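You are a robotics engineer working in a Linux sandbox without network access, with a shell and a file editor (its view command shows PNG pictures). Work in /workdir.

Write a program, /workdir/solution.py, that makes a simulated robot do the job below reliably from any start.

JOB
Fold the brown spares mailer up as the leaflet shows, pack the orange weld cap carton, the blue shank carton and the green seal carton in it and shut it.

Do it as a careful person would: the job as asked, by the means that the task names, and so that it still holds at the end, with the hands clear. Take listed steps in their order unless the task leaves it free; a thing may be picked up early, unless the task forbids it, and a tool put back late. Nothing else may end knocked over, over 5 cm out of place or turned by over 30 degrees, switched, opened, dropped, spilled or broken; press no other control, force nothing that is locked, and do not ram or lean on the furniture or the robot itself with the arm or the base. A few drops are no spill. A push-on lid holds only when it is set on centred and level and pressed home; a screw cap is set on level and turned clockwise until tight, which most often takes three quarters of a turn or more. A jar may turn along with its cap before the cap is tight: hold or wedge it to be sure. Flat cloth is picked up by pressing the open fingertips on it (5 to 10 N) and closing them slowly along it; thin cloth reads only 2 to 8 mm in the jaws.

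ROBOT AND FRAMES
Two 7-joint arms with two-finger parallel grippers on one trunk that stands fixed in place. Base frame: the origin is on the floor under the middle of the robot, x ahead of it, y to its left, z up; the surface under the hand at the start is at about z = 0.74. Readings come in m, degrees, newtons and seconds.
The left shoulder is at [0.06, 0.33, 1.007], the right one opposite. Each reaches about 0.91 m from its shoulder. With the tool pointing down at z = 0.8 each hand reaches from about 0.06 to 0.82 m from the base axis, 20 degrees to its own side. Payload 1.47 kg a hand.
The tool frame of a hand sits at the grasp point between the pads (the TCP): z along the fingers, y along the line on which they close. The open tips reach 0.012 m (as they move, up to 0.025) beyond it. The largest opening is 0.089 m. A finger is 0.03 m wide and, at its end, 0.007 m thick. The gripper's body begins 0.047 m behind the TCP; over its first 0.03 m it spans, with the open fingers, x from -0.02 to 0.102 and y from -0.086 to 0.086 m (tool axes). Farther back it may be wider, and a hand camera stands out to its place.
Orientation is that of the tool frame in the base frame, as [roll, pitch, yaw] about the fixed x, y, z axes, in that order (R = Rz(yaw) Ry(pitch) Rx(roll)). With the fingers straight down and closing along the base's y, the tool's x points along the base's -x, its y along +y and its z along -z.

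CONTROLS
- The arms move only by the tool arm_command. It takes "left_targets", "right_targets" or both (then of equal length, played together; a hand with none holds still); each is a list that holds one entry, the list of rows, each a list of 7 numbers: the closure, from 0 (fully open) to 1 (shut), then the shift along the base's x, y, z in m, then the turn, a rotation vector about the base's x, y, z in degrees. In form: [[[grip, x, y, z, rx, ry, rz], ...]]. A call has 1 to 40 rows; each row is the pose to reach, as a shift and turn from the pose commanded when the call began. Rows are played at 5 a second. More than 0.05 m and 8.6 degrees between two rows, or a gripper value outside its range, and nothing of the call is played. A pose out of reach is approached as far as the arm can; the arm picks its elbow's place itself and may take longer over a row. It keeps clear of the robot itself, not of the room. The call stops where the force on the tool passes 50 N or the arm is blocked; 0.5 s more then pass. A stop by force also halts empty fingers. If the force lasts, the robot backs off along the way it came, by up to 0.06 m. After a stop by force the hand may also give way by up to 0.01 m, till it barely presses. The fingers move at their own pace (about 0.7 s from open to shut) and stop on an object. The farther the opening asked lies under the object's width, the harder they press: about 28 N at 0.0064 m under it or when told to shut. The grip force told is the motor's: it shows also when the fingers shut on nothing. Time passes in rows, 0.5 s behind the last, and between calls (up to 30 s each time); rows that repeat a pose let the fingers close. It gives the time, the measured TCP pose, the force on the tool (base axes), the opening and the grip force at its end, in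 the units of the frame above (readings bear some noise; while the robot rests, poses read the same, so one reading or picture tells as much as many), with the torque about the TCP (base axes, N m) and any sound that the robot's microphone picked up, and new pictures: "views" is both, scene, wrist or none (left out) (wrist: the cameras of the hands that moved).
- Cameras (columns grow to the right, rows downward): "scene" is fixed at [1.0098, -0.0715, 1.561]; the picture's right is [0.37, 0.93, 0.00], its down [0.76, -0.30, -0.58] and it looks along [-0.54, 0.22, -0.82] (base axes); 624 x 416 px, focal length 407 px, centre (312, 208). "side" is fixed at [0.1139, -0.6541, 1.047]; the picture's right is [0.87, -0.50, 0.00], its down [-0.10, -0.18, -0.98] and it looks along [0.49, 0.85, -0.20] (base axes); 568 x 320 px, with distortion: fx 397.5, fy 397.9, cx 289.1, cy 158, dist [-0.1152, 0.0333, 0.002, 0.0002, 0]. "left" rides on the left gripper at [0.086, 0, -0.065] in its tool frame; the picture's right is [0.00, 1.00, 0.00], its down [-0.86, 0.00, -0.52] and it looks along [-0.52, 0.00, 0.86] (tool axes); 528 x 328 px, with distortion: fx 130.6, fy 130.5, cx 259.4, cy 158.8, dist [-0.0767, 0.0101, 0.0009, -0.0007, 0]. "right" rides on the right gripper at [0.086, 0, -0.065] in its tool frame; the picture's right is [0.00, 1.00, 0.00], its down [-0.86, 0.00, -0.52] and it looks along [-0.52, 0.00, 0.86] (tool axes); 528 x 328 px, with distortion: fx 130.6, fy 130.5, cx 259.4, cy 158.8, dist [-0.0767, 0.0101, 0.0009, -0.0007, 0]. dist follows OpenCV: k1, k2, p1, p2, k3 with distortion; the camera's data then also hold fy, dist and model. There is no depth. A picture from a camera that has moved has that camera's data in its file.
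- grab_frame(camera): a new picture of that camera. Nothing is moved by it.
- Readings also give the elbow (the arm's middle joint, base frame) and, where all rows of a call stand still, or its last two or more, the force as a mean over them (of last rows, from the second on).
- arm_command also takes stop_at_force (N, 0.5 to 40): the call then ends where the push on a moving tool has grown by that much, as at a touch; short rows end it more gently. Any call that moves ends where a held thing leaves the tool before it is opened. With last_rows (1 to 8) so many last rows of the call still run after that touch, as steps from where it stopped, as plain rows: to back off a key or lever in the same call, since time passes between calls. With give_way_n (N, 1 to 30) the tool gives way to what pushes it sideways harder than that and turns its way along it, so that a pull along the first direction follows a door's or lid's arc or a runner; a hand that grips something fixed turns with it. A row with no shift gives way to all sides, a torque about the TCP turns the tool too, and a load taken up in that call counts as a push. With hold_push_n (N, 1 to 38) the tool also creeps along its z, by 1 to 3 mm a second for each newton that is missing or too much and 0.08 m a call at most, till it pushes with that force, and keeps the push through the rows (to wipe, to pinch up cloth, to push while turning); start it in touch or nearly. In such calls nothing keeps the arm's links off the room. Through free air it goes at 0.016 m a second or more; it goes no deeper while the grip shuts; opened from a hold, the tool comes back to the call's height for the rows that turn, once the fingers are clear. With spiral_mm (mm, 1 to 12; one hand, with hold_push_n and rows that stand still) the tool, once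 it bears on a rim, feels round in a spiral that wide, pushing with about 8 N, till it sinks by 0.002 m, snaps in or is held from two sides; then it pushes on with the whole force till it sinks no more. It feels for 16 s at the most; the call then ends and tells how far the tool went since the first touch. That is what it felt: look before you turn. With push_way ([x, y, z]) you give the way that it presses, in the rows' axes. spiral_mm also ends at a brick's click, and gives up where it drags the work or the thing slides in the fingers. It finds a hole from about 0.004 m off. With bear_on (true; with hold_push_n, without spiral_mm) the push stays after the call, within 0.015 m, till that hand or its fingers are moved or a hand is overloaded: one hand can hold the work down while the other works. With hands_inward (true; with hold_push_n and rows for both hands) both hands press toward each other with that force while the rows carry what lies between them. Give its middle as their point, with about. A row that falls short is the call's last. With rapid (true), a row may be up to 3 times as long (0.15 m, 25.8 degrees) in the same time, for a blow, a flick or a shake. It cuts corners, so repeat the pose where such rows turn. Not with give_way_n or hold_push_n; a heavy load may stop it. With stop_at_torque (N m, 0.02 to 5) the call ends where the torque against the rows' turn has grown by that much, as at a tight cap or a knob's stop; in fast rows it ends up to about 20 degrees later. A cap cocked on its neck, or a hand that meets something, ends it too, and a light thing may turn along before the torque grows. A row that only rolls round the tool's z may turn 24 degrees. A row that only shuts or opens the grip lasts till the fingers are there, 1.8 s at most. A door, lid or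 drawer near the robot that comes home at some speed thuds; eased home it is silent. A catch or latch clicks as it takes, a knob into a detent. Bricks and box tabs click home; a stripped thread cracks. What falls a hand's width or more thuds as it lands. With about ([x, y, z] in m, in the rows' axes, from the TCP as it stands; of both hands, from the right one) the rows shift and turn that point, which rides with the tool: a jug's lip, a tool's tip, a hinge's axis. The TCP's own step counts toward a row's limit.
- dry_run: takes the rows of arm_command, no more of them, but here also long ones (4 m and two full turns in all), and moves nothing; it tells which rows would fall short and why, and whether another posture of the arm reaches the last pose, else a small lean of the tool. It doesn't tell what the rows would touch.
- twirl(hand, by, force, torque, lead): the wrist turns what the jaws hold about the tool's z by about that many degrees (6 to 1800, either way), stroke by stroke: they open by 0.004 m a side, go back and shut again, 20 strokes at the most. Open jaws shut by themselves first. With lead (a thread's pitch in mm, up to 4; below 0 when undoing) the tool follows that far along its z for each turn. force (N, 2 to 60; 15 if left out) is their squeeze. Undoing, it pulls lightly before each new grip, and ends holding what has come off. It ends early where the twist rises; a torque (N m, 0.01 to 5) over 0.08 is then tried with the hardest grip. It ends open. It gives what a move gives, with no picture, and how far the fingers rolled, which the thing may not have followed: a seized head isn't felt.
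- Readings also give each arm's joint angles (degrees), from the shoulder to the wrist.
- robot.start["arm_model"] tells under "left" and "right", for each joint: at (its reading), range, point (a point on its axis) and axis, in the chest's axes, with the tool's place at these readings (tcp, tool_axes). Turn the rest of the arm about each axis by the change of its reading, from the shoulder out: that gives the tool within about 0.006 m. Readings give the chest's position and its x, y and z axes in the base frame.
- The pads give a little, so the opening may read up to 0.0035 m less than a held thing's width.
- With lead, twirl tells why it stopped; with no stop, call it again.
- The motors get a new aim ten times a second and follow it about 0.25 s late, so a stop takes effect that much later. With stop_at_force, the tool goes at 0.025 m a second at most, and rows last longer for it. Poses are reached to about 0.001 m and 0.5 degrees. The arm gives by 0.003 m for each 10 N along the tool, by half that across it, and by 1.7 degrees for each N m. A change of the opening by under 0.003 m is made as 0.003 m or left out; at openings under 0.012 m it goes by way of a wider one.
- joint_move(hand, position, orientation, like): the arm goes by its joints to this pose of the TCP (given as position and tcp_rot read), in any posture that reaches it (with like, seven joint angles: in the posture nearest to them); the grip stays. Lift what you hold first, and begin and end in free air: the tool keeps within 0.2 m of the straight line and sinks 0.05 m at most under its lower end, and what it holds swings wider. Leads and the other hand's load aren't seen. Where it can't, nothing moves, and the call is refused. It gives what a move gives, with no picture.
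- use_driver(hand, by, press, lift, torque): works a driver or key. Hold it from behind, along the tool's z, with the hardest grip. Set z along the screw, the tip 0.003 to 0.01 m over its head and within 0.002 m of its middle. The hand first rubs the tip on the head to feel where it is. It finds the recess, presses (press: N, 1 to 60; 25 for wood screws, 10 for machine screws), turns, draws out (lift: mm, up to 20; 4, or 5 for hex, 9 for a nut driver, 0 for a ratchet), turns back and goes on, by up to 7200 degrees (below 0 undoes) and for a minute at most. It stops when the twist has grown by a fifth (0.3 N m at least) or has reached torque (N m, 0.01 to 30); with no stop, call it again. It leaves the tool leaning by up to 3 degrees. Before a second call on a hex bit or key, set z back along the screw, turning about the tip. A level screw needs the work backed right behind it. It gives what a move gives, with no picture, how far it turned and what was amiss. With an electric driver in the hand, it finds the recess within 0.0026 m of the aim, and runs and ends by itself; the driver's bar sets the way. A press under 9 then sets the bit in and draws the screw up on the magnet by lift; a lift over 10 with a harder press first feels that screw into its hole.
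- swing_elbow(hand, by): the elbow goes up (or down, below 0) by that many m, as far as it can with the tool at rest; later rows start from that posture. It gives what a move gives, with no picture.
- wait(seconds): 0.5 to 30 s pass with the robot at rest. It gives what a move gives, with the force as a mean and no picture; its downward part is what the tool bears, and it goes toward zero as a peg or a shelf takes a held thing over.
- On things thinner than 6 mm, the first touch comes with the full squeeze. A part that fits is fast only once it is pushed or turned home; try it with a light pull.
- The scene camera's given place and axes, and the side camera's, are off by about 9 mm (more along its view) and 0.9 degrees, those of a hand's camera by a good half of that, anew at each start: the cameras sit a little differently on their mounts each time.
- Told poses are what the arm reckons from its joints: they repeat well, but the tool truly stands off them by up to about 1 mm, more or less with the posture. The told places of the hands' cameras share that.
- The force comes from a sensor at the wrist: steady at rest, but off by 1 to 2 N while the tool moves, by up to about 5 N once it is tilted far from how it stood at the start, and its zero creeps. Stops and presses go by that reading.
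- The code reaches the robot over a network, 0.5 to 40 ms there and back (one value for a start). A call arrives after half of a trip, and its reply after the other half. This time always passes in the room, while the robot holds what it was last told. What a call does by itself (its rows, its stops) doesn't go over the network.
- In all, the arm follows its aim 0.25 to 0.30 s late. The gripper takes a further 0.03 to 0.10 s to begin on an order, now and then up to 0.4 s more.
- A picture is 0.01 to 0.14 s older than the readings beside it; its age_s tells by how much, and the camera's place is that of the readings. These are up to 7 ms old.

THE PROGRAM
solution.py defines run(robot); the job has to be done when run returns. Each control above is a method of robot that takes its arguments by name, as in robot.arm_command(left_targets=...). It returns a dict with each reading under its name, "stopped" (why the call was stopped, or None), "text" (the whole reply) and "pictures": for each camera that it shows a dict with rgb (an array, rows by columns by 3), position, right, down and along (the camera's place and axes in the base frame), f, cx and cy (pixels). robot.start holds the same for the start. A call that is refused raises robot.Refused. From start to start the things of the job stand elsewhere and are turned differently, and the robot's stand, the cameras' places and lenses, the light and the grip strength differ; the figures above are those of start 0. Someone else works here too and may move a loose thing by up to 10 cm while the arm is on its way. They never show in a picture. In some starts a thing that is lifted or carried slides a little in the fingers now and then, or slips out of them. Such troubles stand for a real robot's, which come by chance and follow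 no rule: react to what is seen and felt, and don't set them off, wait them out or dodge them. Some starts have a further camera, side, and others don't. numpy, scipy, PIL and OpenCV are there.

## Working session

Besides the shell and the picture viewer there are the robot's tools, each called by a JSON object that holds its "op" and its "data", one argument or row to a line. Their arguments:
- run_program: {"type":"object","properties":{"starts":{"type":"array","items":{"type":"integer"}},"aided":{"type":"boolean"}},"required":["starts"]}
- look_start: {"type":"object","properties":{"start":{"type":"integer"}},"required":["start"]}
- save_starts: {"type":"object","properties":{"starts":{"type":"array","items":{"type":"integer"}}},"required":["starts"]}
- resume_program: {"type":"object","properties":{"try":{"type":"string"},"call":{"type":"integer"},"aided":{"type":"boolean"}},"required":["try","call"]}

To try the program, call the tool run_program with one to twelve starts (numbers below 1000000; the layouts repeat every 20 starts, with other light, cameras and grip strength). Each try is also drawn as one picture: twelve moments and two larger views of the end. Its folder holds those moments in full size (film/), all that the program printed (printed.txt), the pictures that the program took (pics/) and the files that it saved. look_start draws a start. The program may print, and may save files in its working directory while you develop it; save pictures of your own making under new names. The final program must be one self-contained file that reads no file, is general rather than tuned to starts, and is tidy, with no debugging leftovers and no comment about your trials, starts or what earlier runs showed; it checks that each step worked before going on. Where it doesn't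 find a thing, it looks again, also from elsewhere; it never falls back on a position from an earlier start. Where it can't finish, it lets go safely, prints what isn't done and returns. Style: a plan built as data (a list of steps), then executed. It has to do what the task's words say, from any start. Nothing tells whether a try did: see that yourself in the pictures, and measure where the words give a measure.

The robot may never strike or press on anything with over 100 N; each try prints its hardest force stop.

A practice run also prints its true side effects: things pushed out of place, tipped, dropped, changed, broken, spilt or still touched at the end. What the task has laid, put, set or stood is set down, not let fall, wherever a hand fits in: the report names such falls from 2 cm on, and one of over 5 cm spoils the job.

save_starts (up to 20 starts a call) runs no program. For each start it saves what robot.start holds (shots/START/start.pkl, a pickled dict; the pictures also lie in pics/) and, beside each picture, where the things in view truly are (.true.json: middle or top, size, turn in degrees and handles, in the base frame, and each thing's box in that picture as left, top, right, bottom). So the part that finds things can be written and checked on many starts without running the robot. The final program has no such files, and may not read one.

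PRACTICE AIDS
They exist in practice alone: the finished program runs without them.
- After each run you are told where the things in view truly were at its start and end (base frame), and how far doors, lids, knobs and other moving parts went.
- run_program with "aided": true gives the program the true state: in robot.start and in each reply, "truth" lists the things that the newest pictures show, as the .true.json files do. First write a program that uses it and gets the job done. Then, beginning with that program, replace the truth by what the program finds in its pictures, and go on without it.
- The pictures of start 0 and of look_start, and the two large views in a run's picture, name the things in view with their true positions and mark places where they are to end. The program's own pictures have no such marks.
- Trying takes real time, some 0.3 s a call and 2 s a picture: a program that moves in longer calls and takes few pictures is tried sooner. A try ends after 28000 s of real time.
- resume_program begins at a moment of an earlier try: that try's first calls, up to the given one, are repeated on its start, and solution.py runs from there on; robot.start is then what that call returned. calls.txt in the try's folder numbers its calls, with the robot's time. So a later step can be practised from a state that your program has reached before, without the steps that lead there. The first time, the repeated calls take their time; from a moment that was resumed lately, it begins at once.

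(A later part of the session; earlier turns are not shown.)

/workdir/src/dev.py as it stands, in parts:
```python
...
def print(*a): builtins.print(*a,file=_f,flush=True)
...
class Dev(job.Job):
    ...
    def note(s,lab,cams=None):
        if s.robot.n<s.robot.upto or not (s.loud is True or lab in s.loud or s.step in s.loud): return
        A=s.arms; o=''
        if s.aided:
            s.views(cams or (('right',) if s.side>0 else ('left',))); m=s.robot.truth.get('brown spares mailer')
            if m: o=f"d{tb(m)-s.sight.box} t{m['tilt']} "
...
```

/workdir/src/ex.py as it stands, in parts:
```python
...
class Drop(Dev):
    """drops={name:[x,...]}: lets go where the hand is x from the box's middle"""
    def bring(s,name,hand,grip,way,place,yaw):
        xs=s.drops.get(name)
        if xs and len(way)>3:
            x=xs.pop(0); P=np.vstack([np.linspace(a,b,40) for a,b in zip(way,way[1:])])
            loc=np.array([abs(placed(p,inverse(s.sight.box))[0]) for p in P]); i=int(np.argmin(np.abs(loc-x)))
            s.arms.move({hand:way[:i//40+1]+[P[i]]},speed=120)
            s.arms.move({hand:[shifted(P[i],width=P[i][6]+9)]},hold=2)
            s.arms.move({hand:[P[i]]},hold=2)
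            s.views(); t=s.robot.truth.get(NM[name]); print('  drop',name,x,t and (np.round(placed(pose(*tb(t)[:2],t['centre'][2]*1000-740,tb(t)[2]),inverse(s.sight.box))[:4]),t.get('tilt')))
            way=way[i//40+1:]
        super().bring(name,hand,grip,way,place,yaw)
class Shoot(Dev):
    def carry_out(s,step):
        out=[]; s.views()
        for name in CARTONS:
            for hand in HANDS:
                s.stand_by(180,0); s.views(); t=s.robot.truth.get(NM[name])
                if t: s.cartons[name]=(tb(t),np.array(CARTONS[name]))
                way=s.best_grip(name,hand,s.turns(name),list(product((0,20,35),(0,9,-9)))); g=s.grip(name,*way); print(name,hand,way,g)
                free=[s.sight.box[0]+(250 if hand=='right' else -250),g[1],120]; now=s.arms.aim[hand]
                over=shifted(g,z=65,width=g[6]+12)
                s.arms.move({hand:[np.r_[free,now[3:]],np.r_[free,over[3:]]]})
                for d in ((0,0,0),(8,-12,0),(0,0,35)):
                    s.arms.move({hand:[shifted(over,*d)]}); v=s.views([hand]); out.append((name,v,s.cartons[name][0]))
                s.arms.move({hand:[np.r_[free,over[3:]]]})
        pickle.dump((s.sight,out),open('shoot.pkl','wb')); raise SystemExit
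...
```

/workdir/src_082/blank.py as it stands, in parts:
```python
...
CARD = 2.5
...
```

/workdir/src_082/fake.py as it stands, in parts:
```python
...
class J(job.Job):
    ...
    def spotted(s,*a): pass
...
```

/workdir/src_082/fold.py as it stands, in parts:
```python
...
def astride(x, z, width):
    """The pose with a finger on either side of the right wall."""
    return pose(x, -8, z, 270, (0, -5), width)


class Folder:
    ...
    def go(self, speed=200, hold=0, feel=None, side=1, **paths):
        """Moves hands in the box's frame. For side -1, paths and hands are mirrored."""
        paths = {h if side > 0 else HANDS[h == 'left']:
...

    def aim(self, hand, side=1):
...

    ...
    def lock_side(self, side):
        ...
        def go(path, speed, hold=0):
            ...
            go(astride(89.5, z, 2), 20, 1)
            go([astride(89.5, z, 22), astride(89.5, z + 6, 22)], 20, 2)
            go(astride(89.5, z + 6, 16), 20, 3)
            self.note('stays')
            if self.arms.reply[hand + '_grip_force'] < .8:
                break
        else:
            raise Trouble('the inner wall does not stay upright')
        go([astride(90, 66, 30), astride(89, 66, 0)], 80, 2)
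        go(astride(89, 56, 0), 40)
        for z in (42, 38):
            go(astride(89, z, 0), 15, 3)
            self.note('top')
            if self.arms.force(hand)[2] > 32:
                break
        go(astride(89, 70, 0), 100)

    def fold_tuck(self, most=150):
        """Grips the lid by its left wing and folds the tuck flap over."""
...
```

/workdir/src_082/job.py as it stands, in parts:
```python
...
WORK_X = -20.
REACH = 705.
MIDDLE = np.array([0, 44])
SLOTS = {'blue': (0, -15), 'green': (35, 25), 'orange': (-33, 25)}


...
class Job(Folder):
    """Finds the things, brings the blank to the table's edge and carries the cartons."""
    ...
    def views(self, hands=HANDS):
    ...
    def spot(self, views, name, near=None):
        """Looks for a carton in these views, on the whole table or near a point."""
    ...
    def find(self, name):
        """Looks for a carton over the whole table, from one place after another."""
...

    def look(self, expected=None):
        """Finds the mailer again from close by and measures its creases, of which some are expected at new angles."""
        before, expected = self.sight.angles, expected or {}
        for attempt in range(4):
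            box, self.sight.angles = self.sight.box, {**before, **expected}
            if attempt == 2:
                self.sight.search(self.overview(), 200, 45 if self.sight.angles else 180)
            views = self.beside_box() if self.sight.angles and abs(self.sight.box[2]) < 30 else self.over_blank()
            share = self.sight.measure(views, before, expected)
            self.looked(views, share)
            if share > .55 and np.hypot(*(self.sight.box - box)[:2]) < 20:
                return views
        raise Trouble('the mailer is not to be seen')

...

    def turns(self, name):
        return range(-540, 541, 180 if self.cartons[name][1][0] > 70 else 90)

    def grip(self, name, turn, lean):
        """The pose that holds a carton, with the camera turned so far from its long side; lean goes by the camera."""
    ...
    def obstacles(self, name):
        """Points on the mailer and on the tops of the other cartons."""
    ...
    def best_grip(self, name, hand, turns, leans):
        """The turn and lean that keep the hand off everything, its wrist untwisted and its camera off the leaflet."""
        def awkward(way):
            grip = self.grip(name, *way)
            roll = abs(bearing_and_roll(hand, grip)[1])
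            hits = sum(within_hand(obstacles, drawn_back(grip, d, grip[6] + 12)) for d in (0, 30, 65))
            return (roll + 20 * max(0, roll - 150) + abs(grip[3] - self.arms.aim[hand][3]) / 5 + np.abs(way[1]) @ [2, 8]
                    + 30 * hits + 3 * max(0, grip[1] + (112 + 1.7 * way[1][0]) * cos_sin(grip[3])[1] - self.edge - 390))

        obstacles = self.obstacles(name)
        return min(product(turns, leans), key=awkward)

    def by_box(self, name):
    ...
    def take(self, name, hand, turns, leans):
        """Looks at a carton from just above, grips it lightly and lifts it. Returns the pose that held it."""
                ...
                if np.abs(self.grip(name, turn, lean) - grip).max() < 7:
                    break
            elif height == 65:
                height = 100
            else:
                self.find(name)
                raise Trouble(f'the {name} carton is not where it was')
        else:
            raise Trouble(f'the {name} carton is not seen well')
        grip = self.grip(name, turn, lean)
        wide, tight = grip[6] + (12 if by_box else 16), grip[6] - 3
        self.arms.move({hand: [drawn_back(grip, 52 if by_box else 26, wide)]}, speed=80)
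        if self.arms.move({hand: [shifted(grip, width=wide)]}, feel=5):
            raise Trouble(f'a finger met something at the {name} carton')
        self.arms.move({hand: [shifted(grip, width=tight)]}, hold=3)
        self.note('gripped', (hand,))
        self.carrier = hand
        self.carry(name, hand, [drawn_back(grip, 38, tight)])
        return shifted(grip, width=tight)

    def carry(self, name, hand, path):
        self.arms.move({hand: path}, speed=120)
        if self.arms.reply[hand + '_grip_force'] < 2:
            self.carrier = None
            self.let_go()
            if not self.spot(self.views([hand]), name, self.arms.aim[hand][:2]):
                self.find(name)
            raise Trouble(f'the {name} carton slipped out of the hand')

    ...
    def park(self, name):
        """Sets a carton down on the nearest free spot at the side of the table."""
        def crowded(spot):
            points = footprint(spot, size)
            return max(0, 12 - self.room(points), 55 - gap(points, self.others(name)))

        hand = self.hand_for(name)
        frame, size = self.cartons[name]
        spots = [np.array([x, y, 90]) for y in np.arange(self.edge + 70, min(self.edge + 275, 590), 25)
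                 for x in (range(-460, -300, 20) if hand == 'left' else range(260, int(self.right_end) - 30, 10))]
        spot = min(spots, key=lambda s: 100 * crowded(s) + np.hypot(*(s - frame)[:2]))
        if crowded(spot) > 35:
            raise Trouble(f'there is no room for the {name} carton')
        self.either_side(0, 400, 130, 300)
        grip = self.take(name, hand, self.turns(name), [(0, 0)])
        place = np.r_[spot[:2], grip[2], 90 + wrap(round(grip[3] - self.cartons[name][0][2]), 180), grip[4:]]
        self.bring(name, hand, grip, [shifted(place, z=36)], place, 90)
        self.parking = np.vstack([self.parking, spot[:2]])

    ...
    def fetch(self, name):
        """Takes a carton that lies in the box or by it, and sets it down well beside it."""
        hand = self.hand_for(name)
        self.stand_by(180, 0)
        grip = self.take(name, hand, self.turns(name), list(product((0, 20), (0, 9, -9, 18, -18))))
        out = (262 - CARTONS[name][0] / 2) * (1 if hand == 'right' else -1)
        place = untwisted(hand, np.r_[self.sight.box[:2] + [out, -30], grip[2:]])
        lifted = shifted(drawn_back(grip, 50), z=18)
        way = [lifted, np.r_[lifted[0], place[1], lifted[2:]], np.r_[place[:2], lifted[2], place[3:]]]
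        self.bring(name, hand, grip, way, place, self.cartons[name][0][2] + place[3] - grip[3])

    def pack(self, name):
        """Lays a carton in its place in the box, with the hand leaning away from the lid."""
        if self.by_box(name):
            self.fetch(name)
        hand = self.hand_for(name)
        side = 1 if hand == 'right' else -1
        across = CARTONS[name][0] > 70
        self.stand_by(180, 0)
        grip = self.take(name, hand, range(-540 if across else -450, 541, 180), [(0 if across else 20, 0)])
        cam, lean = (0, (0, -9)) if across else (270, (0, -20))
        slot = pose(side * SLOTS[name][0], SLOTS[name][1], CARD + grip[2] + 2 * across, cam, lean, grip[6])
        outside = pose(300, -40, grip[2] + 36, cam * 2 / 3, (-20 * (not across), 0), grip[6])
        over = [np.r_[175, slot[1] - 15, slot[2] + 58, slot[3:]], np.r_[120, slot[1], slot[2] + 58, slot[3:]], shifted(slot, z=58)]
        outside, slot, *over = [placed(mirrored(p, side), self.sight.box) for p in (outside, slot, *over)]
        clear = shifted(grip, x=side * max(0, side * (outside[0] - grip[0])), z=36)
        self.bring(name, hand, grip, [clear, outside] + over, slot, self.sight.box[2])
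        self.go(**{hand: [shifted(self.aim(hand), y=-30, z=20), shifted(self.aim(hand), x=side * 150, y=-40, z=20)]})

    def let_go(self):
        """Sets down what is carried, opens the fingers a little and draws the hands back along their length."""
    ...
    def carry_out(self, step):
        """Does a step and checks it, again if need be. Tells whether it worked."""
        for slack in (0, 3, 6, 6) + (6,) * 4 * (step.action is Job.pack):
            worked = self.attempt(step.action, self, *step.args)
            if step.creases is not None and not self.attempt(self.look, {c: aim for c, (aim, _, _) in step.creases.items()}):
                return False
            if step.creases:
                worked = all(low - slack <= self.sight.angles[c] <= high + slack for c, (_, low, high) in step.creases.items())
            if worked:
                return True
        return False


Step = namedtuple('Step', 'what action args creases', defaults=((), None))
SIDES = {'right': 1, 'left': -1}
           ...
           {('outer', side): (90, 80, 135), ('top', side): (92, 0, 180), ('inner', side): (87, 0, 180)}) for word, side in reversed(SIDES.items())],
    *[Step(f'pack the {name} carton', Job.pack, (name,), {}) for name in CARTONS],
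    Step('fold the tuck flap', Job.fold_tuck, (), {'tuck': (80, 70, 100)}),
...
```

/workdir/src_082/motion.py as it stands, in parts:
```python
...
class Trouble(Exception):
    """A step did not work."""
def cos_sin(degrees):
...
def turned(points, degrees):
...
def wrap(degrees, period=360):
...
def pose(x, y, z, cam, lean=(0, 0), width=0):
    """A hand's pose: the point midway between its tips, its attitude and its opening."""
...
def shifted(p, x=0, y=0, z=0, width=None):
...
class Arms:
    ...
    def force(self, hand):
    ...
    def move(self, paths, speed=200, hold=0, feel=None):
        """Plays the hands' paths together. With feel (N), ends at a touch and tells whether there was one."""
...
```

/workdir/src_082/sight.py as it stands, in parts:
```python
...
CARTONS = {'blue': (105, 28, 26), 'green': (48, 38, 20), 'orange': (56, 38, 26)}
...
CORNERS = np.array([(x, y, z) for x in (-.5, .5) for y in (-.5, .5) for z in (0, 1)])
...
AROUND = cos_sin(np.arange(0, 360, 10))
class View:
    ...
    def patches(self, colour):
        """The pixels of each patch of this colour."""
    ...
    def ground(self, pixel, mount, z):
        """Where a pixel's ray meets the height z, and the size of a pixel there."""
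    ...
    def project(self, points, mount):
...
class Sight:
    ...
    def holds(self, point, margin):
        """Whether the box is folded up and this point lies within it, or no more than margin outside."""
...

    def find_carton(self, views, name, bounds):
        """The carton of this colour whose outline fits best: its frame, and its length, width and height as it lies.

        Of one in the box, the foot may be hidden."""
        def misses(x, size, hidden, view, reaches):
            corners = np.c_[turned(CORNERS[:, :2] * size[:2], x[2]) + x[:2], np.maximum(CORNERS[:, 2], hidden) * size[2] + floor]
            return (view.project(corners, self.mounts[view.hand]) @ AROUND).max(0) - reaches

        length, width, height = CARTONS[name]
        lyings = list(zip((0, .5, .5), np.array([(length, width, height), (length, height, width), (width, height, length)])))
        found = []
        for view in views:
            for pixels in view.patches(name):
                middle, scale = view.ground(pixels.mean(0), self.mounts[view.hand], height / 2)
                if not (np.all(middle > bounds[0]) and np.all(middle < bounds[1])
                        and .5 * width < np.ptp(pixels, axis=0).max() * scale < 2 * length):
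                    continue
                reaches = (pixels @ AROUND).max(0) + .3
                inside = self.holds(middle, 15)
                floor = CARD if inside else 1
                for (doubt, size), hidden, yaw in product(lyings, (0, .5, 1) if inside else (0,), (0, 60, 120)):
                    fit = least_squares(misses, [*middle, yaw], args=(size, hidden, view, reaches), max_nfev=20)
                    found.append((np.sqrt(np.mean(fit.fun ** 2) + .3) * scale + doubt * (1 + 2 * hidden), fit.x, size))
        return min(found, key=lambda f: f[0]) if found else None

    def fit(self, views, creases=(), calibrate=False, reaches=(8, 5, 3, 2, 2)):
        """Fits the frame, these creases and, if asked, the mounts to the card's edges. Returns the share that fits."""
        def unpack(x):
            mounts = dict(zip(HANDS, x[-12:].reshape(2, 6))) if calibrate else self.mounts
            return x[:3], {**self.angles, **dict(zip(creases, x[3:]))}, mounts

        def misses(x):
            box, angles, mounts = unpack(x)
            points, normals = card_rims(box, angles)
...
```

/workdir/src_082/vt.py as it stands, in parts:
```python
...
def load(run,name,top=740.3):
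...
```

```bash
cd /workdir && ./L
```

```text
#### 085_start1

==8 roll_side @217
[219] start o/t/i 90/78/101 f/b ?/? ears 89/89 t0 at[89.3 -7.7 13.4] F[0.7 0. 0.1] w16.3/0.0 H[0. -0.1 -0.4]
[222] [89. 66. 0.] o/t/i 90/78/101 f/b ?/? ears 89/89 t0 at[89.5 -8.4 66.] F[0.3 0.1 -0.3] w0.0/22.7 H[-0.3 -0.1 -0.5]
[225] [89. 56. 0.] o/t/i 90/78/101 f/b ?/? ears 89/89 t0 at[89.1 -8.9 56.3] F[0.4 0.2 0.3] w0.0/23.3 H[-0.2 -0.1 -0.5]
[228] [89. 46. 0.] o/t/i 90/79/100 f/b ?/? ears 90/91 t0 at[87.4 -8.4 55.1] F[-2.4 -6.1 18.7] w0.0/22.7 H[0.4 1. -1.8]
[231] [89. 42. 0.] o/t/i 91/83/96 f/b ?/? ears 91/91 t0 at[87. -8.1 54.6] F[-3.5 -8.6 26.9] w0.0/21.4 H[0.5 1.4 -2.4]
[234] [89. 38. 0.] o/t/i 91/87/92 f/b ?/? ears 91/91 t0 at[87. -7.4 54.] F[-5. -10.7 33.6] w0.0/22.1 H[0.8 1.7 -3.]
[237] [89. 60. 0.] o/t/i 90/87/92 f/b ?/? ears 89/89 t0 at[89. -8.8 59.9] F[0.4 -0.1 0.] w0.0/22.4 H[-0.1 0. -0.4]
[240] [86. 56. 0.] o/t/i 89/87/92 f/b ?/? ears 89/89 t0 at[86.1 -8.5 56.] F[0.5 0.1 -0.2] w0.0/22.4 H[0. -0.1 -0.6]
[243] [86. 46. 0.] o/t/i 90/87/92 f/b ?/? ears 90/91 t0 at[84.9 -8. 54.1] F[-1.8 -5.1 16.2] w0.0/22.1 H[0.6 0.6 -1.9]
[246] [86. 42. 0.] o/t/i 91/89/91 f/b ?/? ears 90/91 t0 at[84.7 -7.6 53.8] F[-2.8 -7.4 24.2] w0.0/23.1 H[0.7 1. -2.4]
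[249] [86. 38. 0.] o/t/i 91/90/90 f/b ?/? ears 91/91 t0 at[84. -7. 53.6] F[-5.3 -10.8 33.2] w0.0/22.0 H[0.9 1.6 -3.4]
[252] [86. 60. 0.] o/t/i 89/90/90 f/b ?/? ears 89/89 t0 at[86. -8.9 60.4] F[0.2 0. -0.1] w0.0/22.4 H[-0.1 -0.4 -0.6]
[255] [84. 56. 0.] o/t/i 89/90/90 f/b ?/? ears 89/89 t0 at[84.1 -8.1 55.9] F[0. 0. 0.3] w0.0/22.5 H[-0.3 -0.5 -0.5]
[258] [84. 46. 0.] o/t/i 90/90/90 f/b ?/? ears 90/91 t1 at[82.3 -7.1 52.5] F[-0.3 -3. 11.9] w0.0/23.0 H[0.6 0.2 -1.3]
[261] [84. 42. 0.] o/t/i 90/90/90 f/b ?/? ears 90/91 t0 at[82. -7. 52.] F[-1.7 -5.4 19.5] w0.0/22.4 H[0.7 0.7 -2.]
[264] [84. 38. 0.] o/t/i 90/92/88 f/b ?/? ears 90/90 t0 at[81.8 -6.7 51.6] F[-3.3 -6.6 27.5] w0.0/22.8 H[0.9 1.1 -2.7]
[267] [84. 60. 0.] o/t/i 89/91/89 f/b ?/? ears 89/89 t0 at[84.4 -8.8 60.] F[0.1 0.2 0.] w0.0/22.8 H[-0.3 -0.1 -0.7]
```

```bash
cd /workdir && python3 - <<'E'
import re
def sub(f,a,b):
    s=open(f).read(); assert s.count(a)==1,(f,a,s.count(a)); open(f,'w').write(s.replace(a,b))
F='src/fold.py'; J='src/job.py'
sub(F,'''        go([astride(90, 66, 30), astride(89, 66, 0)], 80, 2)
        go(astride(89, 56, 0), 40)
        for z in (42, 38):
            go(astride(89, z, 0), 15, 3)
            self.note('top')
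            if self.arms.force(hand)[2] > 32:
                break
        go(astride(89, 70, 0), 100)
''','''        go([astride(90, 66, 30), astride(89, 66, 0)], 80, 2)
        for x in (89, 86.5):
            go(astride(x, 58, 0), 40)
            for z in (42, 38):
                go(astride(x, z, 0), 15, 3)
                self.note('top')
                if self.arms.force(hand)[2] > 32:
                    break
        go(astride(86.5, 70, 0), 100)
''')
sub(J,'''    def turns(self, name):
        return range(-540, 541, 180 if self.cartons[name][1][0] > 70 else 90)

''','')
sub(J,'''        obstacles = self.obstacles(name)
        return min(product(turns, leans), key=awkward)
''','''        obstacles = self.obstacles(name)
        return min((way for way in product(turns, leans) if self.grip(name, *way)[6] < WIDEST_GRIP), key=awkward)
''')
sub(J,"self.take(name, hand, self.turns(name), [(0, 0)])","self.take(name, hand, TURNS, [(0, 0)])")
sub(J,"self.take(name, hand, self.turns(name), list(","self.take(name, hand, TURNS, list(")
sub(J,"range(-540 if across else -450, 541, 180), [(0 if across else 20, 0)])","TURNS[::2] if across else TURNS[1::2], [(0 if across else 20, 0)])")
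sub(J,"        across = CARTONS[name][0] > 70\n","        across = CARTONS[name][0] > WIDEST_GRIP\n")
sub(J,"REACH = 705.\n","REACH = 705.\nWIDEST_GRIP = 70\nTURNS = range(-540, 541, 90)\n")
sub(J,'''            self.let_go()
            if not self.spot(self.views([hand]), name, self.arms.aim[hand][:2]):
                self.find(name)
''','''            self.let_go()
            self.look_under(hand, name)
''')
sub(J,'''    def look(self, expected=None):''','''    def look_under(self, hand, name):
        """Looks for a carton under a hand, and if it is not there, over the whole table."""
        if not self.spot(self.views([hand]), name, self.arms.aim[hand][:2]):
            self.find(name)

    def look(self, expected=None):''')
s=open(J).read()
i=s.index('    def carry(self'); print(s[i:i+700])
i=s.index('    def pack(self'); print(s[i:i+1700])
E
```

```text
    def carry(self, name, hand, path):
        self.arms.move({hand: path}, speed=120)
        if self.arms.reply[hand + '_grip_force'] < 2:
            self.carrier = None
            self.let_go()
            self.look_under(hand, name)
            raise Trouble(f'the {name} carton slipped out of the hand')

    def put(self, name, hand, place, yaw):
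        """Lowers the carton till it touches and lets go, unless it meets something on the way. Tells whether it did."""
        self.carry(name, hand, [shifted(place, z=30)])
        self.arms.move({hand: [shifted(place, z=-1.5)]}, speed=20, feel=3)
        self.note('put', (hand,))
        if self.arms.aim[hand][2] > place[2] + 14:
         
    def pack(self, name):
        """Lays a carton in its place in the box, with the hand leaning away from the lid."""
        if self.by_box(name):
            self.fetch(name)
        hand = self.hand_for(name)
        side = 1 if hand == 'right' else -1
        across = CARTONS[name][0] > WIDEST_GRIP
        self.stand_by(180, 0)
        grip = self.take(name, hand, TURNS[::2] if across else TURNS[1::2], [(0 if across else 20, 0)])
        cam, lean = (0, (0, -9)) if across else (270, (0, -20))
        slot = pose(side * SLOTS[name][0], SLOTS[name][1], CARD + grip[2] + 2 * across, cam, lean, grip[6])
        outside = pose(300, -40, grip[2] + 36, cam * 2 / 3, (-20 * (not across), 0), grip[6])
        over = [np.r_[175, slot[1] - 15, slot[2] + 58, slot[3:]], np.r_[120, slot[1], slot[2] + 58, slot[3:]], shifted(slot, z=58)]
        outside, slot, *over = [placed(mirrored(p, side), self.sight.box) for p in (outside, slot, *over)]
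        clear = shifted(grip, x=side * max(0, side * (outside[0] - grip[0])), z=36)
        self.bring(name, hand, grip, [clear, outside] + over, slot, self.sight.box[2])
        self.go(**{hand: [shifted(self.aim(hand), y=-30, z=20), shifted(self.aim(hand), x=side * 150, y=-40, z=20)]})

    def let_go(self):
        """Sets down what is carried, opens the fingers a little and draws the hands back along their length."""
        self.arms.aim = {h: self.arms.measured(h, width=p[6] if h == self.carrier else None) for h, p in self.arms.aim.items()}
        with suppress(Trouble, self.robot.Refused):
            if self.carrier:
                p = self.arms.aim[self.carrier]
                self.arms.move({self.carrier: [shifted(p, z=5 - p[2])]}, 
```

```bash
cd /workdir && python3 - <<'E'
def sub(f,a,b):
    s=open(f).read(); assert s.count(a)==1,(f,a,s.count(a)); open(f,'w').write(s.replace(a,b))
F='src/fold.py'; J='src/job.py'
sub(J,'''        self.go(**{hand: [shifted(self.aim(hand), y=-30, z=20), shifted(self.aim(hand), x=side * 150, y=-40, z=20)]})
''','''        self.look_under(hand, name)
        self.spotted(name)
        if not self.sight.holds(self.cartons[name][0], -12):
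            raise Trouble(f'the {name} carton is not in the box')
        self.go(**{hand: [shifted(self.aim(hand), y=-30, z=20), shifted(self.aim(hand), x=side * 150, y=-40, z=20)]})
''')
sub(J,'''        for slack in (0, 3, 6, 6) + (6,) * 4 * (step.action is Job.pack):
''','''        for failures in range(step.tries):
            slack = min(3 * failures, 6)
''')
sub(J,"namedtuple('Step', 'what action args creases', defaults=((), None))","namedtuple('Step', 'what action args creases tries', defaults=((), None, 4))")
sub(J,"Job.pack, (name,), {})","Job.pack, (name,), {}, tries=8)")
E
sed -i 's/s.turns(name)/TURNS/' src/ex.py src/t2.py src/t3.py src/fake.py 2>/dev/null; grep -n "turns(" src/*.py; cat Y; grep -n "^==1[0-3]" runs/082_start9/log.txt runs/082_start12/log.txt;  grep -c slipped runs/082*/log.txt
```

```text
#!/bin/bash
printf "import sys; sys.path.insert(0,'/workdir/src')\nimport dev,ex\ndef run(robot): dev.main(robot,cls=ex.Drop,$1)\n" > /workdir/solution.py
runs/082_start9/log.txt:34:==10 pack @232
runs/082_start9/log.txt:36:==11 pack @250
runs/082_start9/log.txt:38:==12 pack @269
runs/082_start9/log.txt:40:==13 fold_tuck @287
runs/082_start12/log.txt:35:==10 pack @238
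runs/082_start12/log.txt:37:==11 pack @255
runs/082_start12/log.txt:39:==12 pack @274
runs/082_start12/log.txt:41:==13 fold_tuck @292
runs/082_start1/log.txt:1
runs/082_start10/log.txt:1
runs/082_start12/log.txt:0
runs/082_start14/log.txt:0
runs/082_start6/log.txt:1
runs/082_start9/log.txt:0
```

```bash
cd /workdir && ./Y "resume=('082_start9',10),stop=13,drops=dict(blue=[75],green=[88],orange=[70])"
```

```text
(no output)
```

{"op": "resume_program", "data": {
  "try": "082_start9",
  "call": 232,
  "aided": true
}}

```text
start 9: the program ran to its end; ended at 699 s after 114 calls; force stops 0; side effects: none; picture: runs/086_start9/film.png
truly, at the start (base frame, m): brown spares mailer middle [0.557, 0.003, 0.741], turned -15.0 degrees; orange weld cap carton middle [0.562, 0.381, 0.753], turned -81.0 degrees; brown spares mailer inside top [0.558, 0.007, 0.743], turned -15.0 degrees; blue shank carton middle [0.595, -0.164, 0.753], turned -13.0 degrees; green seal carton middle [0.675, 0.331, 0.75], turned 110.0 degrees; brown spares mailer left front ear middle [0.427, -0.043, 0.741], turned to -0.0 degrees (shut 90.0, open 0.0); brown spares mailer left wall top middle [0.414, 0.042, 0.741], turned to 0.0 degrees (shut 90.0, open 0.0); brown spares mailer left outer wall middle [0.442, 0.034, 0.741], turned to -0.0 degrees (shut 90.0, open 0.0); brown spares mailer left inner wall middle [0.387, 0.049, 0.741], turned to 0.0 degrees (shut 90.0, open 0.0); brown spares mailer front wall middle [0.536, -0.073, 0.741], turned to 0.0 degrees (shut 90.0, open 0.0); brown spares mailer left lid wing middle [0.501, 0.183, 0.741], turned to 0.0 degrees (shut 90.0, open 0.0); brown spares mailer left back ear middle [0.468, 0.108, 0.741], turned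 to 0.0 degrees (shut 90.0, open 0.0); brown spares mailer back wall middle [0.577, 0.08, 0.741], turned to -0.0 degrees (shut 90.0, open 0.0); brown spares mailer right front ear middle [0.646, -0.102, 0.741], turned to -0.0 degrees (shut 90.0, open 0.0); brown spares mailer tuck flap middle [0.617, 0.227, 0.741], turned to -0.0 degrees (shut 90.0, open 0.0); brown spares mailer lid middle [0.598, 0.155, 0.741], turned to -0.0 degrees (shut 90.0, open 0.0)
truly, at the end (base frame, m): brown spares mailer middle [0.435, 0.084, 0.741], turned -93.0 degrees; orange weld cap carton middle [0.463, 0.115, 0.771], turned -2.0 degrees; brown spares mailer inside top [0.439, 0.083, 0.743], turned -93.0 degrees; blue shank carton middle [0.423, 0.055, 0.756], turned -93.0 degrees; green seal carton middle [0.457, 0.047, 0.753], turned -94.0 degrees; brown spares mailer right lid wing middle [0.484, -0.02, 0.846], turned to 0.0 degrees (shut 90.0, open 0.0); brown spares mailer left lid wing middle [0.496, 0.181, 0.846], turned to -0.3 degrees (shut 90.0, open 0.0); brown spares mailer left wall top middle [0.44, 0.174, 0.793], turned to 89.2 degrees (shut 90.0, open 0.0); brown spares mailer right wall top middle [0.43, -0.006, 0.792], turned to 92.6 degrees (shut 90.0, open 0.0); brown spares mailer left outer wall middle [0.44, 0.177, 0.767], turned to 89.4 degrees (shut 90.0, open 0.0); brown spares mailer right outer wall middle [0.429, -0.01, 0.767], turned to 89.4 degrees (shut 90.0, open 0.0); brown spares mailer left inner wall middle [0.44, 0.17, 0.768], turned to 90.0 degrees (shut 90.0, open 0.0); brown spares mailer left front ear middle [0.409, 0.176, 0.766], turned to 89.5 degrees (shut 90.0, open 0.0); brown spares mailer right back ear middle [0.46, -0.008,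 0.766], turned to 89.5 degrees (shut 90.0, open 0.0); brown spares mailer right inner wall middle [0.43, -0.003, 0.767], turned to 86.6 degrees (shut 90.0, open 0.0); brown spares mailer left back ear middle [0.471, 0.172, 0.766], turned to 89.5 degrees (shut 90.0, open 0.0)
truly, parts that move: brown spares mailer left front ear turns from 90 (shut) to 0 (open) degrees: -0 at the start, -45.8 to 146.3 on the way, 89.5 at the end; brown spares mailer left wall top turns from 90 (shut) to 0 (open) degrees: 0 at the start, -0.2 to 91.6 on the way, 89.2 at the end; brown spares mailer left outer wall turns from 90 (shut) to 0 (open) degrees: -0 at the start, -0 to 90.6 on the way, 89.4 at the end; brown spares mailer left inner wall turns from 90 (shut) to 0 (open) degrees: 0 at the start, 0 to 109.8 on the way, 90 at the end; brown spares mailer front wall turns from 90 (shut) to 0 (open) degrees: 0 at the start, 0 to 151.1 on the way, 89.4 at the end; brown spares mailer left lid wing turns from 90 (shut) to 0 (open) degrees: 0 at the start, -0.3 to 0.2 on the way, -0.3 at the end; brown spares mailer left back ear turns from 90 (shut) to 0 (open) degrees: 0 at the start, -24.8 to 140.7 on the way, 89.5 at the end; brown spares mailer back wall turns from 90 (shut) to 0 (open) degrees: -0 at the start, -0 to 147 on the way, 89.4 at the end
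```

```bash
cd /workdir && ./L
```

```text
#### 086_start9

==10 pack @232  drop blue 75 (array([57., -15., 46., -1.]), 40) [250] blue [-22 422 -1] err[32.9 -1.6 0.9] [252] blue [-61 424 -2] err[-6.1 0.4 0.5] [256] q=0.84 [-84 434 -3] [260] q=0.89 [-83 435 -3] rq3=46
==11 pack @260  drop green 88 (array([-89., 26., 65., 0.]), 0) [281] green [-47 461 -3] err[0.4 4. 1.4] [286] q=0.87 [-84 435 -3]
==12 pack @286  drop orange 70 (array([-56., 25., 31., 42.]), 90)  T: the orange carton slipped out of the hand [309] q=0.85 [-84 435 -3] [314] orange [-138 469 81] [38 26 56] err[-0.1 5.9 42.2] [324] orange [-318 405 118] [38 26 56] err[8.5 10.6 86.9] [327] orange [-328 393 121] [38 26 56] err[-1.5 -0.9 -89.7] [329] orange [-325 394 122] [38 26 56] err[0.6 0.3 -88.7] [339] orange [-115 462 -3] [38 26 56] err[0. -1.5 88.6] [341] orange [-115 467 7] [38 26 56] err[-0.2 3.8 -81.] [346] q=0.85 [-84 434 -3]
== stop 13 @346
```

```bash
cd /workdir && python3 - <<'E'
def sub(f,a,b):
    s=open(f).read(); assert s.count(a)==1,(f,a,s.count(a)); open(f,'w').write(s.replace(a,b))
F='src/fold.py'; J='src/job.py'
sub(J,'''            raise Trouble(f'the {name} carton is not seen well')
''','''            raise Trouble(f'the {name} carton is not seen well')
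        if self.cartons[name][1][2] > HEADROOM and not by_box:
            self.lay_flat(name, hand)
            raise Trouble(f'the {name} carton stood on its end')
''')
sub(J,'''    def carry(self, name''','''    def lay_flat(self, name, hand):
        """Tips over a carton that stands on its end under the hand, away from the table's edge."""
        frame, size = self.cartons[name]
        away = turned([0, 1], wrap(frame[2], 180))
        start, end = (pose(*frame[:2] + d * away, size[2] - 10, self.arms.aim[hand][3]) for d in (-40, size[2] / 3))
        self.arms.move({hand: [shifted(start, z=60)]}, hold=3)
        self.arms.move({hand: [start, end]}, feel=5)
        self.arms.move({hand: [shifted(self.arms.aim[hand], z=70, width=OPEN)]})
        self.look_under(hand, name)

    def carry(self, name''')
sub(J,"WIDEST_GRIP = 70\n","WIDEST_GRIP = 70\nHEADROOM = 45\n")
sub('src/ex.py','''            s.arms.move({hand:[shifted(P[i],width=P[i][6]+9)]},hold=2)
            s.arms.move({hand:[P[i]]},hold=2)
''','''            s.arms.move({hand:[shifted(P[i],width=P[i][6]+9)]},hold=s.pause)
            s.arms.move({hand:[shifted(p,width=p[6]+9) for p in way[i//40+1:]]},speed=120)
            s.arms.move({hand:[way[-1]]},hold=2)
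''')
sub('src/ex.py',"            way=way[i//40+1:]\n","            way=way[-1:]\n")
sub('src/ex.py','''    def bring(s,name,hand,grip,way,place,yaw):''','''    pause=2
    def bring(s,name,hand,grip,way,place,yaw):''')
E
./Y "resume=('082_start9',10),stop=13,drops=dict(blue=[75],green=[88,70],orange=[70])"
```

```text
(no output)
```

{"op": "resume_program", "data": {
  "try": "082_start9",
  "call": 232,
  "aided": true
}}

```text
start 9: the program ran to its end; ended at 757 s after 163 calls; force stops 0; side effects: blue shank carton was let fall 2 cm into its place; picture: runs/087_start9/film.png
truly, at the start (base frame, m): brown spares mailer middle [0.557, 0.003, 0.741], turned -15.0 degrees; orange weld cap carton middle [0.562, 0.381, 0.753], turned -81.0 degrees; brown spares mailer inside top [0.558, 0.007, 0.743], turned -15.0 degrees; blue shank carton middle [0.595, -0.164, 0.753], turned -13.0 degrees; green seal carton middle [0.675, 0.331, 0.75], turned 110.0 degrees; brown spares mailer left front ear middle [0.427, -0.043, 0.741], turned to -0.0 degrees (shut 90.0, open 0.0); brown spares mailer left wall top middle [0.414, 0.042, 0.741], turned to 0.0 degrees (shut 90.0, open 0.0); brown spares mailer left outer wall middle [0.442, 0.034, 0.741], turned to -0.0 degrees (shut 90.0, open 0.0); brown spares mailer left inner wall middle [0.387, 0.049, 0.741], turned to 0.0 degrees (shut 90.0, open 0.0); brown spares mailer front wall middle [0.536, -0.073, 0.741], turned to 0.0 degrees (shut 90.0, open 0.0); brown spares mailer left lid wing middle [0.501, 0.183, 0.741], turned to 0.0 degrees (shut 90.0, open 0.0); brown spares mailer left back ear middle [0.468, 0.108, 0.741], turned to 0.0 degrees (shut 90.0, open 0.0); brown spares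 mailer back wall middle [0.577, 0.08, 0.741], turned to -0.0 degrees (shut 90.0, open 0.0); brown spares mailer right front ear middle [0.646, -0.102, 0.741], turned to -0.0 degrees (shut 90.0, open 0.0); brown spares mailer tuck flap middle [0.617, 0.227, 0.741], turned to -0.0 degrees (shut 90.0, open 0.0); brown spares mailer lid middle [0.598, 0.155, 0.741], turned to -0.0 degrees (shut 90.0, open 0.0)
truly, at the end (base frame, m): brown spares mailer middle [0.438, 0.016, 0.741], turned -91.0 degrees; orange weld cap carton middle [0.562, 0.381, 0.753], turned -81.0 degrees; brown spares mailer inside top [0.442, 0.016, 0.743], turned -91.0 degrees; blue shank carton middle [0.427, -0.041, 0.786], turned -91.0 degrees; green seal carton middle [0.456, 0.339, 0.75], turned -180.0 degrees; brown spares mailer right lid wing middle [0.491, -0.085, 0.846], turned to 0.0 degrees (shut 90.0, open 0.0); brown spares mailer left lid wing middle [0.494, 0.116, 0.846], turned to 0.2 degrees (shut 90.0, open 0.0); brown spares mailer left wall top middle [0.439, 0.107, 0.793], turned to 89.2 degrees (shut 90.0, open 0.0); brown spares mailer right wall top middle [0.436, -0.074, 0.792], turned to 92.6 degrees (shut 90.0, open 0.0); brown spares mailer left outer wall middle [0.439, 0.11, 0.767], turned to 89.4 degrees (shut 90.0, open 0.0); brown spares mailer right outer wall middle [0.436, -0.077, 0.767], turned to 89.4 degrees (shut 90.0, open 0.0); brown spares mailer left inner wall middle [0.439, 0.103, 0.768], turned to 90.0 degrees (shut 90.0, open 0.0); brown spares mailer right inner wall middle [0.436, -0.07, 0.767], turned to 86.6 degrees (shut 90.0, open 0.0); brown spares mailer lid middle [0.492, 0.016, 0.845], turned to 0.7 degrees (shut 90.0, open 0.0);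 brown spares mailer front wall middle [0.383, 0.017, 0.767], turned to 89.3 degrees (shut 90.0, open 0.0); brown spares mailer back wall middle [0.492, 0.016, 0.767], turned to 89.3 degrees (shut 90.0, open 0.0)
truly, parts that move: brown spares mailer left front ear turns from 90 (shut) to 0 (open) degrees: -0 at the start, -0 to 89.4 on the way, 89.4 at the end; brown spares mailer left wall top turns from 90 (shut) to 0 (open) degrees: 0 at the start, 0 to 89.2 on the way, 89.2 at the end; brown spares mailer left outer wall turns from 90 (shut) to 0 (open) degrees: -0 at the start, -0 to 89.4 on the way, 89.4 at the end; brown spares mailer left inner wall turns from 90 (shut) to 0 (open) degrees: 0 at the start, 0 to 90 on the way, 90 at the end; brown spares mailer front wall turns from 90 (shut) to 0 (open) degrees: 0 at the start, 0 to 89.3 on the way, 89.3 at the end; brown spares mailer left lid wing turns from 90 (shut) to 0 (open) degrees: 0 at the start, 0 to 0.2 on the way, 0.2 at the end; brown spares mailer left back ear turns from 90 (shut) to 0 (open) degrees: 0 at the start, 0 to 0 on the way, 0 at the end; brown spares mailer back wall turns from 90 (shut) to 0 (open) degrees: -0 at the start, -0 to 89.3 on the way, 89.3 at the end
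```

```bash
cd /workdir && ./L
```

```text
#### 087_start9

==10 pack @232  drop blue 75 (array([66., -12., 50., -4.]), 45)  T: the blue carton slipped out of the hand [257] q=0.82 [-21 437 -1]  T: the blue carton is not where it was [273] q=0.80 [-22 436 -1] lq3=48 [277] blue [40 408 -33] err[-3.6 -16.5 -28.3]  T: the blue carton is not where it was [292] q=0.87 [-21 435 -1] err[-0.5 -1.8 -0.4] lq3=55 [296] blue [40 407 -33] err[-4.1 -16.5 -28.4]  T: the blue carton is not where it was [311] q=0.80 [-18 436 -1] err[-0.5 -1.8 -0.] lq3=62 [319] blue [15 424 1] [28 26 105] err[-26. -3.1 2.2] [322] blue [55 432 3] err[13.9 5.1 3.8]  T: the blue carton is not where it was [335] q=0.85 [-17 436 -1] err[0.5 -1.8 0.] [339] blue [37 414 -20] err[-3.6 -12.9 -19.3]  T: the blue carton is not where it was [354] q=0.81 [-17 436 -1] err[-0. -1.9 0.] [358] blue [17 424 -2] [28 26 105] err[-23.9 -2.7 -1.2] [363] blue [55 431 2] err[13.5 4.3 2.8]  T: the blue carton is not where it was [376] q=0.89 [-16 436 -1] err[0.9 -2.1 0.] [380] blue [37 414 -20] err[-3.6 -13.3 -19.1]  T: the blue carton is not where it was [395] q=0.86 [-16 436 -1] err[-0.2 -2.2 -0.] FAILED pack the blue carton
```

```bash
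cd /workdir
python3 - <<'E'
def sub(f,a,b):
    s=open(f).read(); assert s.count(a)==1,(f,a,s.count(a)); open(f,'w').write(s.replace(a,b))
S='src/sight.py'
s=open(S).read(); i=s.index('    def find_carton'); j=s.index('    def fit(')
new='''    def find_carton(self, views, name, bounds):
        """The carton of this colour whose outline fits best: its frame, and its length, width and height as it lies.

        At the box, its foot may be hidden, and it may lean on a wall; the height is then that of its middle."""
        def corners(x, size, hidden, pitch):
            along, up = turned(np.maximum(CORNERS[:, ::2], [-1, hidden]) * size[::2], pitch * x[3]).T
            lift = floor + size[0] / 2 * abs(cos_sin(pitch * x[3])[1])
            return np.c_[turned(np.c_[along, CORNERS[:, 1] * size[1]], x[2]) + x[:2], up + lift]

        def misses(x, *lying):
            return (view.project(corners(x, *lying), self.mounts[view.hand]) @ AROUND).max(0) - reaches

        length, width, height = CARTONS[name]
        sizes = np.array([(length, width, height), (length, height, width), (width, height, length)])
        found = []
        for view in views:
            for pixels in view.patches(name):
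                middle, scale = view.ground(pixels.mean(0), self.mounts[view.hand], height / 2)
                if not (np.all(middle > bounds[0]) and np.all(middle < bounds[1])
                        and .5 * width < np.ptp(pixels, axis=0).max() * scale < 3 * length):
                    continue
                reaches = (pixels @ AROUND).max(0) + .3
                floor, feet = (CARD, (0, .5, 1)) if self.holds(middle, 15) else (1, (0,))
                lyings = [(doubt * (1 + 2 * hidden), size, hidden, 0) for doubt, size in zip((0, .5, .5), sizes) for hidden in feet]
                lyings += [(1.5, sizes[0], 0, pitch) for pitch in (45, -45) if self.holds(middle, 80)]
                for (doubt, *lying), yaw in product(lyings, (0, 60, 120)):
                    fit = least_squares(misses, [*middle, yaw, 1], args=lying, max_nfev=20)
                    centre = corners(fit.x, *lying).mean(0)
                    size = np.r_[lying[0][:2], centre[2] + height / 2] if lying[2] else lying[0]
                    found.append((np.sqrt(np.mean(fit.fun ** 2) + .3) * scale + doubt, np.r_[centre[:2], fit.x[2]], size))
        return min(found, key=lambda f: f[0]) if found else None

'''
open(S,'w').write(s[:i]+new+s[j:])
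E
ls runs/081*/ runs/080*/ | head -20; cat src/t3.py | head -30; python3 - <<'E'
import json,glob
for f in sorted(glob.glob('/workdir/runs/087_start9/pics/*_right.json'))[:22]:
    print(f.split('/')[-1][:3],json.load(open(f))['position'],end='; ')
E
```

```text
runs/080_start13/:
calls.txt
film
film.png
hist.pkl
log.txt
pics
printed.txt
solution.py

runs/081_start2/:
calls.txt
film
film.png
hist.pkl
log.txt
pics
printed.txt
shoot.pkl
solution.py
from vt import *
S,out=pickle.load(open('/workdir/runs/081_start2/shoot.pkl','rb'))
ims=[]
for i,(name,v,t) in enumerate(out):
    t0=time.time(); r=S.find_carton(v,name,(t[:2]-125,t[:2]+125)); dt=time.time()-t0
    h=Sight.holds; Sight.holds=lambda *a:False; r0=S.find_carton(v,name,(t[:2]-125,t[:2]+125)); Sight.holds=h
    f=lambda r: (round(r[0],1),np.r_[(r[1]-t)[:2],wrap(r[1][2]-t[2],180)],r[2]) if r else None
    print(name,v[0].hand,*f(r),'|',*f(r0),f'{dt:.1f}s')
    if i%3==0: ims.append(cv2.resize(np.uint8(np.clip(v[0].rgb[60:260,150:370,::-1]*190,0,255)),None,fx=1.8,fy=1.8))
cv2.imwrite('/workdir/v/m.png',np.vstack([np.hstack(ims[::2]),np.hstack(ims[1::2])]))
276 [0.4372, -0.2452, 0.91]; 279 [0.6685, -0.279, 0.8951]; 289 [0.4081, -0.0635, 0.9044]; 293 [0.3975, -0.0631, 0.9727]; 302 [0.4385, -0.2462, 0.9114]; 305 [0.3804, 0.0798, 0.8658]; 307 [0.3698, 0.0912, 0.8972]; 311 [0.5673, -0.27, 1.0771]; 314 [0.4005, -0.356, 1.0776]; 319 [0.438, -0.2475, 0.9103]; 322 [0.5058, -0.1105, 0.9849]; 323 [0.5058, -0.1105, 0.9848]; 325 [0.4461, 0.0937, 0.8651]; 327 [0.4437, 0.109, 0.8958]; 331 [0.5668, -0.2703, 1.0768]; 334 [0.4007, -0.3559, 1.0765]; 339 [0.4364, -0.2466, 0.9104]; 342 [0.5051, -0.1106, 0.9846]; 343 [0.5049, -0.1107, 0.9851]; 345 [0.4359, 0.0448, 0.9044]; 347 [0.4317, 0.0482, 0.9394]; 350 [0.5668, -0.2698, 1.0774]; 
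```

```bash
cd /workdir/src && cat > t3.py <<'E'
from vt import *
import job,dev
S,out=pickle.load(open('/workdir/runs/081_start2/shoot.pkl','rb'))
f=lambda r,t: (round(r[0],1),np.r_[(r[1]-t)[:2],wrap(r[1][2]-t[2],180)],r[2]) if r else [None]
for i,(name,v,t) in enumerate(out):
    t0=time.time(); r=S.find_carton(v,name,(t[:2]-125,t[:2]+125)); dt=time.time()-t0
    print(name[0],*f(r,t),end=' | ')
print(f'{dt:.1f}s')
S=pickle.load(open('/workdir/runs/087_start9/hist.pkl','rb'))[10][2]['sight']
t=np.array([42.,424,-2]); ims=[]
for n in ('289','293','305','307','325','327','345','347'):
    v=load('087_start9',n+'_right'); r=S.find_carton([v],'blue',(t[:2]-125,t[:2]+125)); print(n,*f(r,t),[len(p) for p in v.patches('blue')])
    im=np.uint8(np.clip(v.rgb[...,::-1]*190,0,255)); 
    ims.append(cv2.resize(im[20:260,130:390],None,fx=1.3,fy=1.3))
cv2.imwrite('/tmp/m.png',np.vstack([np.hstack(ims[:4]),np.hstack(ims[4:])]))
E
python3 t3.py
```

```text
b 0.9 [ 2.6  2.4 -1.4] [105  28  26] | b 1.0 [ 4.5  3.  -1.4] [105  28  26] | b 1.1 [ 3.1  3.  -1.2] [105  28  26] | b 0.9 [0.9 0.9 0.5] [105  28  26] | b 1.0 [1.4 0.8 0.5] [105  28  26] | b 1.0 [0.4 0.7 0.4] [105  28  26] | g 1.4 [ 0.9 -0.1 -4.2] [48 38 20] | g 1.8 [ 1.   3.5 -8.7] [48 38 20] | g 1.7 [ 1.3  2.4 -6.7] [48 38 20] | g 1.7 [ 1.2  3.7 -5.5] [48 38 20] | g 1.3 [ 1.  -0.7 -6.3] [48 38 20] | g 1.4 [ 0.3  2.9 -4.8] [48 38 20] | o 1.9 [-0.4  4.6  3.2] [56 38 26] | o 2.2 [-0.7  5.9  3. ] [56 38 26] | o 2.1 [0.5 4.8 2.6] [56 38 26] | o 1.8 [-0.6  3.6  4. ] [56 38 26] | o 2.1 [-1.1  5.   2.4] [56 38 26] | o 1.8 [-0.3  2.8  3.2] [56 38 26] | 0.3s
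289 2.2 [ 2.8 -0.2 -2.4] [105.   28.   61.6] [3576, 63]
293 2.4 [ 1.8 -0.1 -2.6] [105.  28.  62.] [1232, 1197, 1755, 111]
305 None [1579, 118, 218, 1803]
307 3.4 [ 1.2  1.8 -3.8] [105.   28.   62.2] [777, 205, 648, 33, 324, 3193]
325 None [1434, 53, 1467, 26, 55, 95, 16, 36]
327 None [1339, 1474, 678, 25, 32, 138]
345 4.1 [1.1 6.3 4.7] [105.  28.  55.] [980, 1341, 740, 160, 35]
347 3.1 [-0.   5.5  3.5] [105.   28.   55.5] [782, 4218, 1270, 70, 159]
```

View /tmp/m.png

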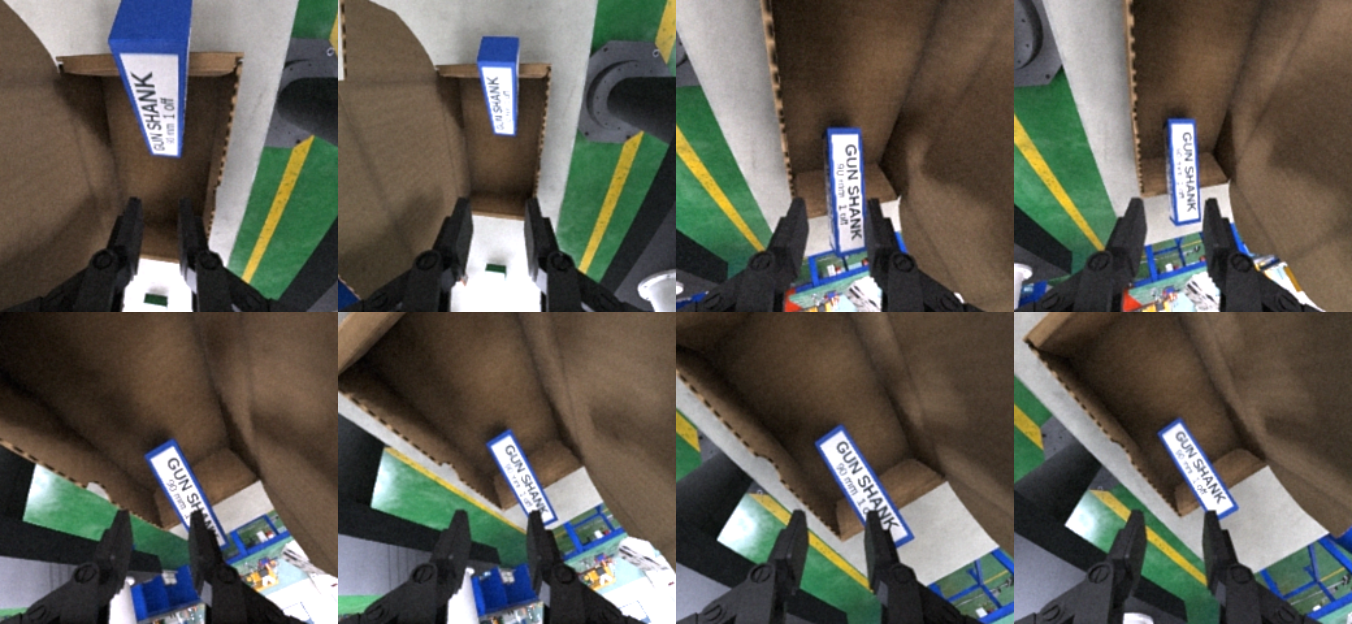

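```bash
cd /workdir && ./Y "resume=('082_start9',10),stop=13,drops=dict(blue=[75],green=[88,70],orange=[70])"
```

```text
(no output)
```

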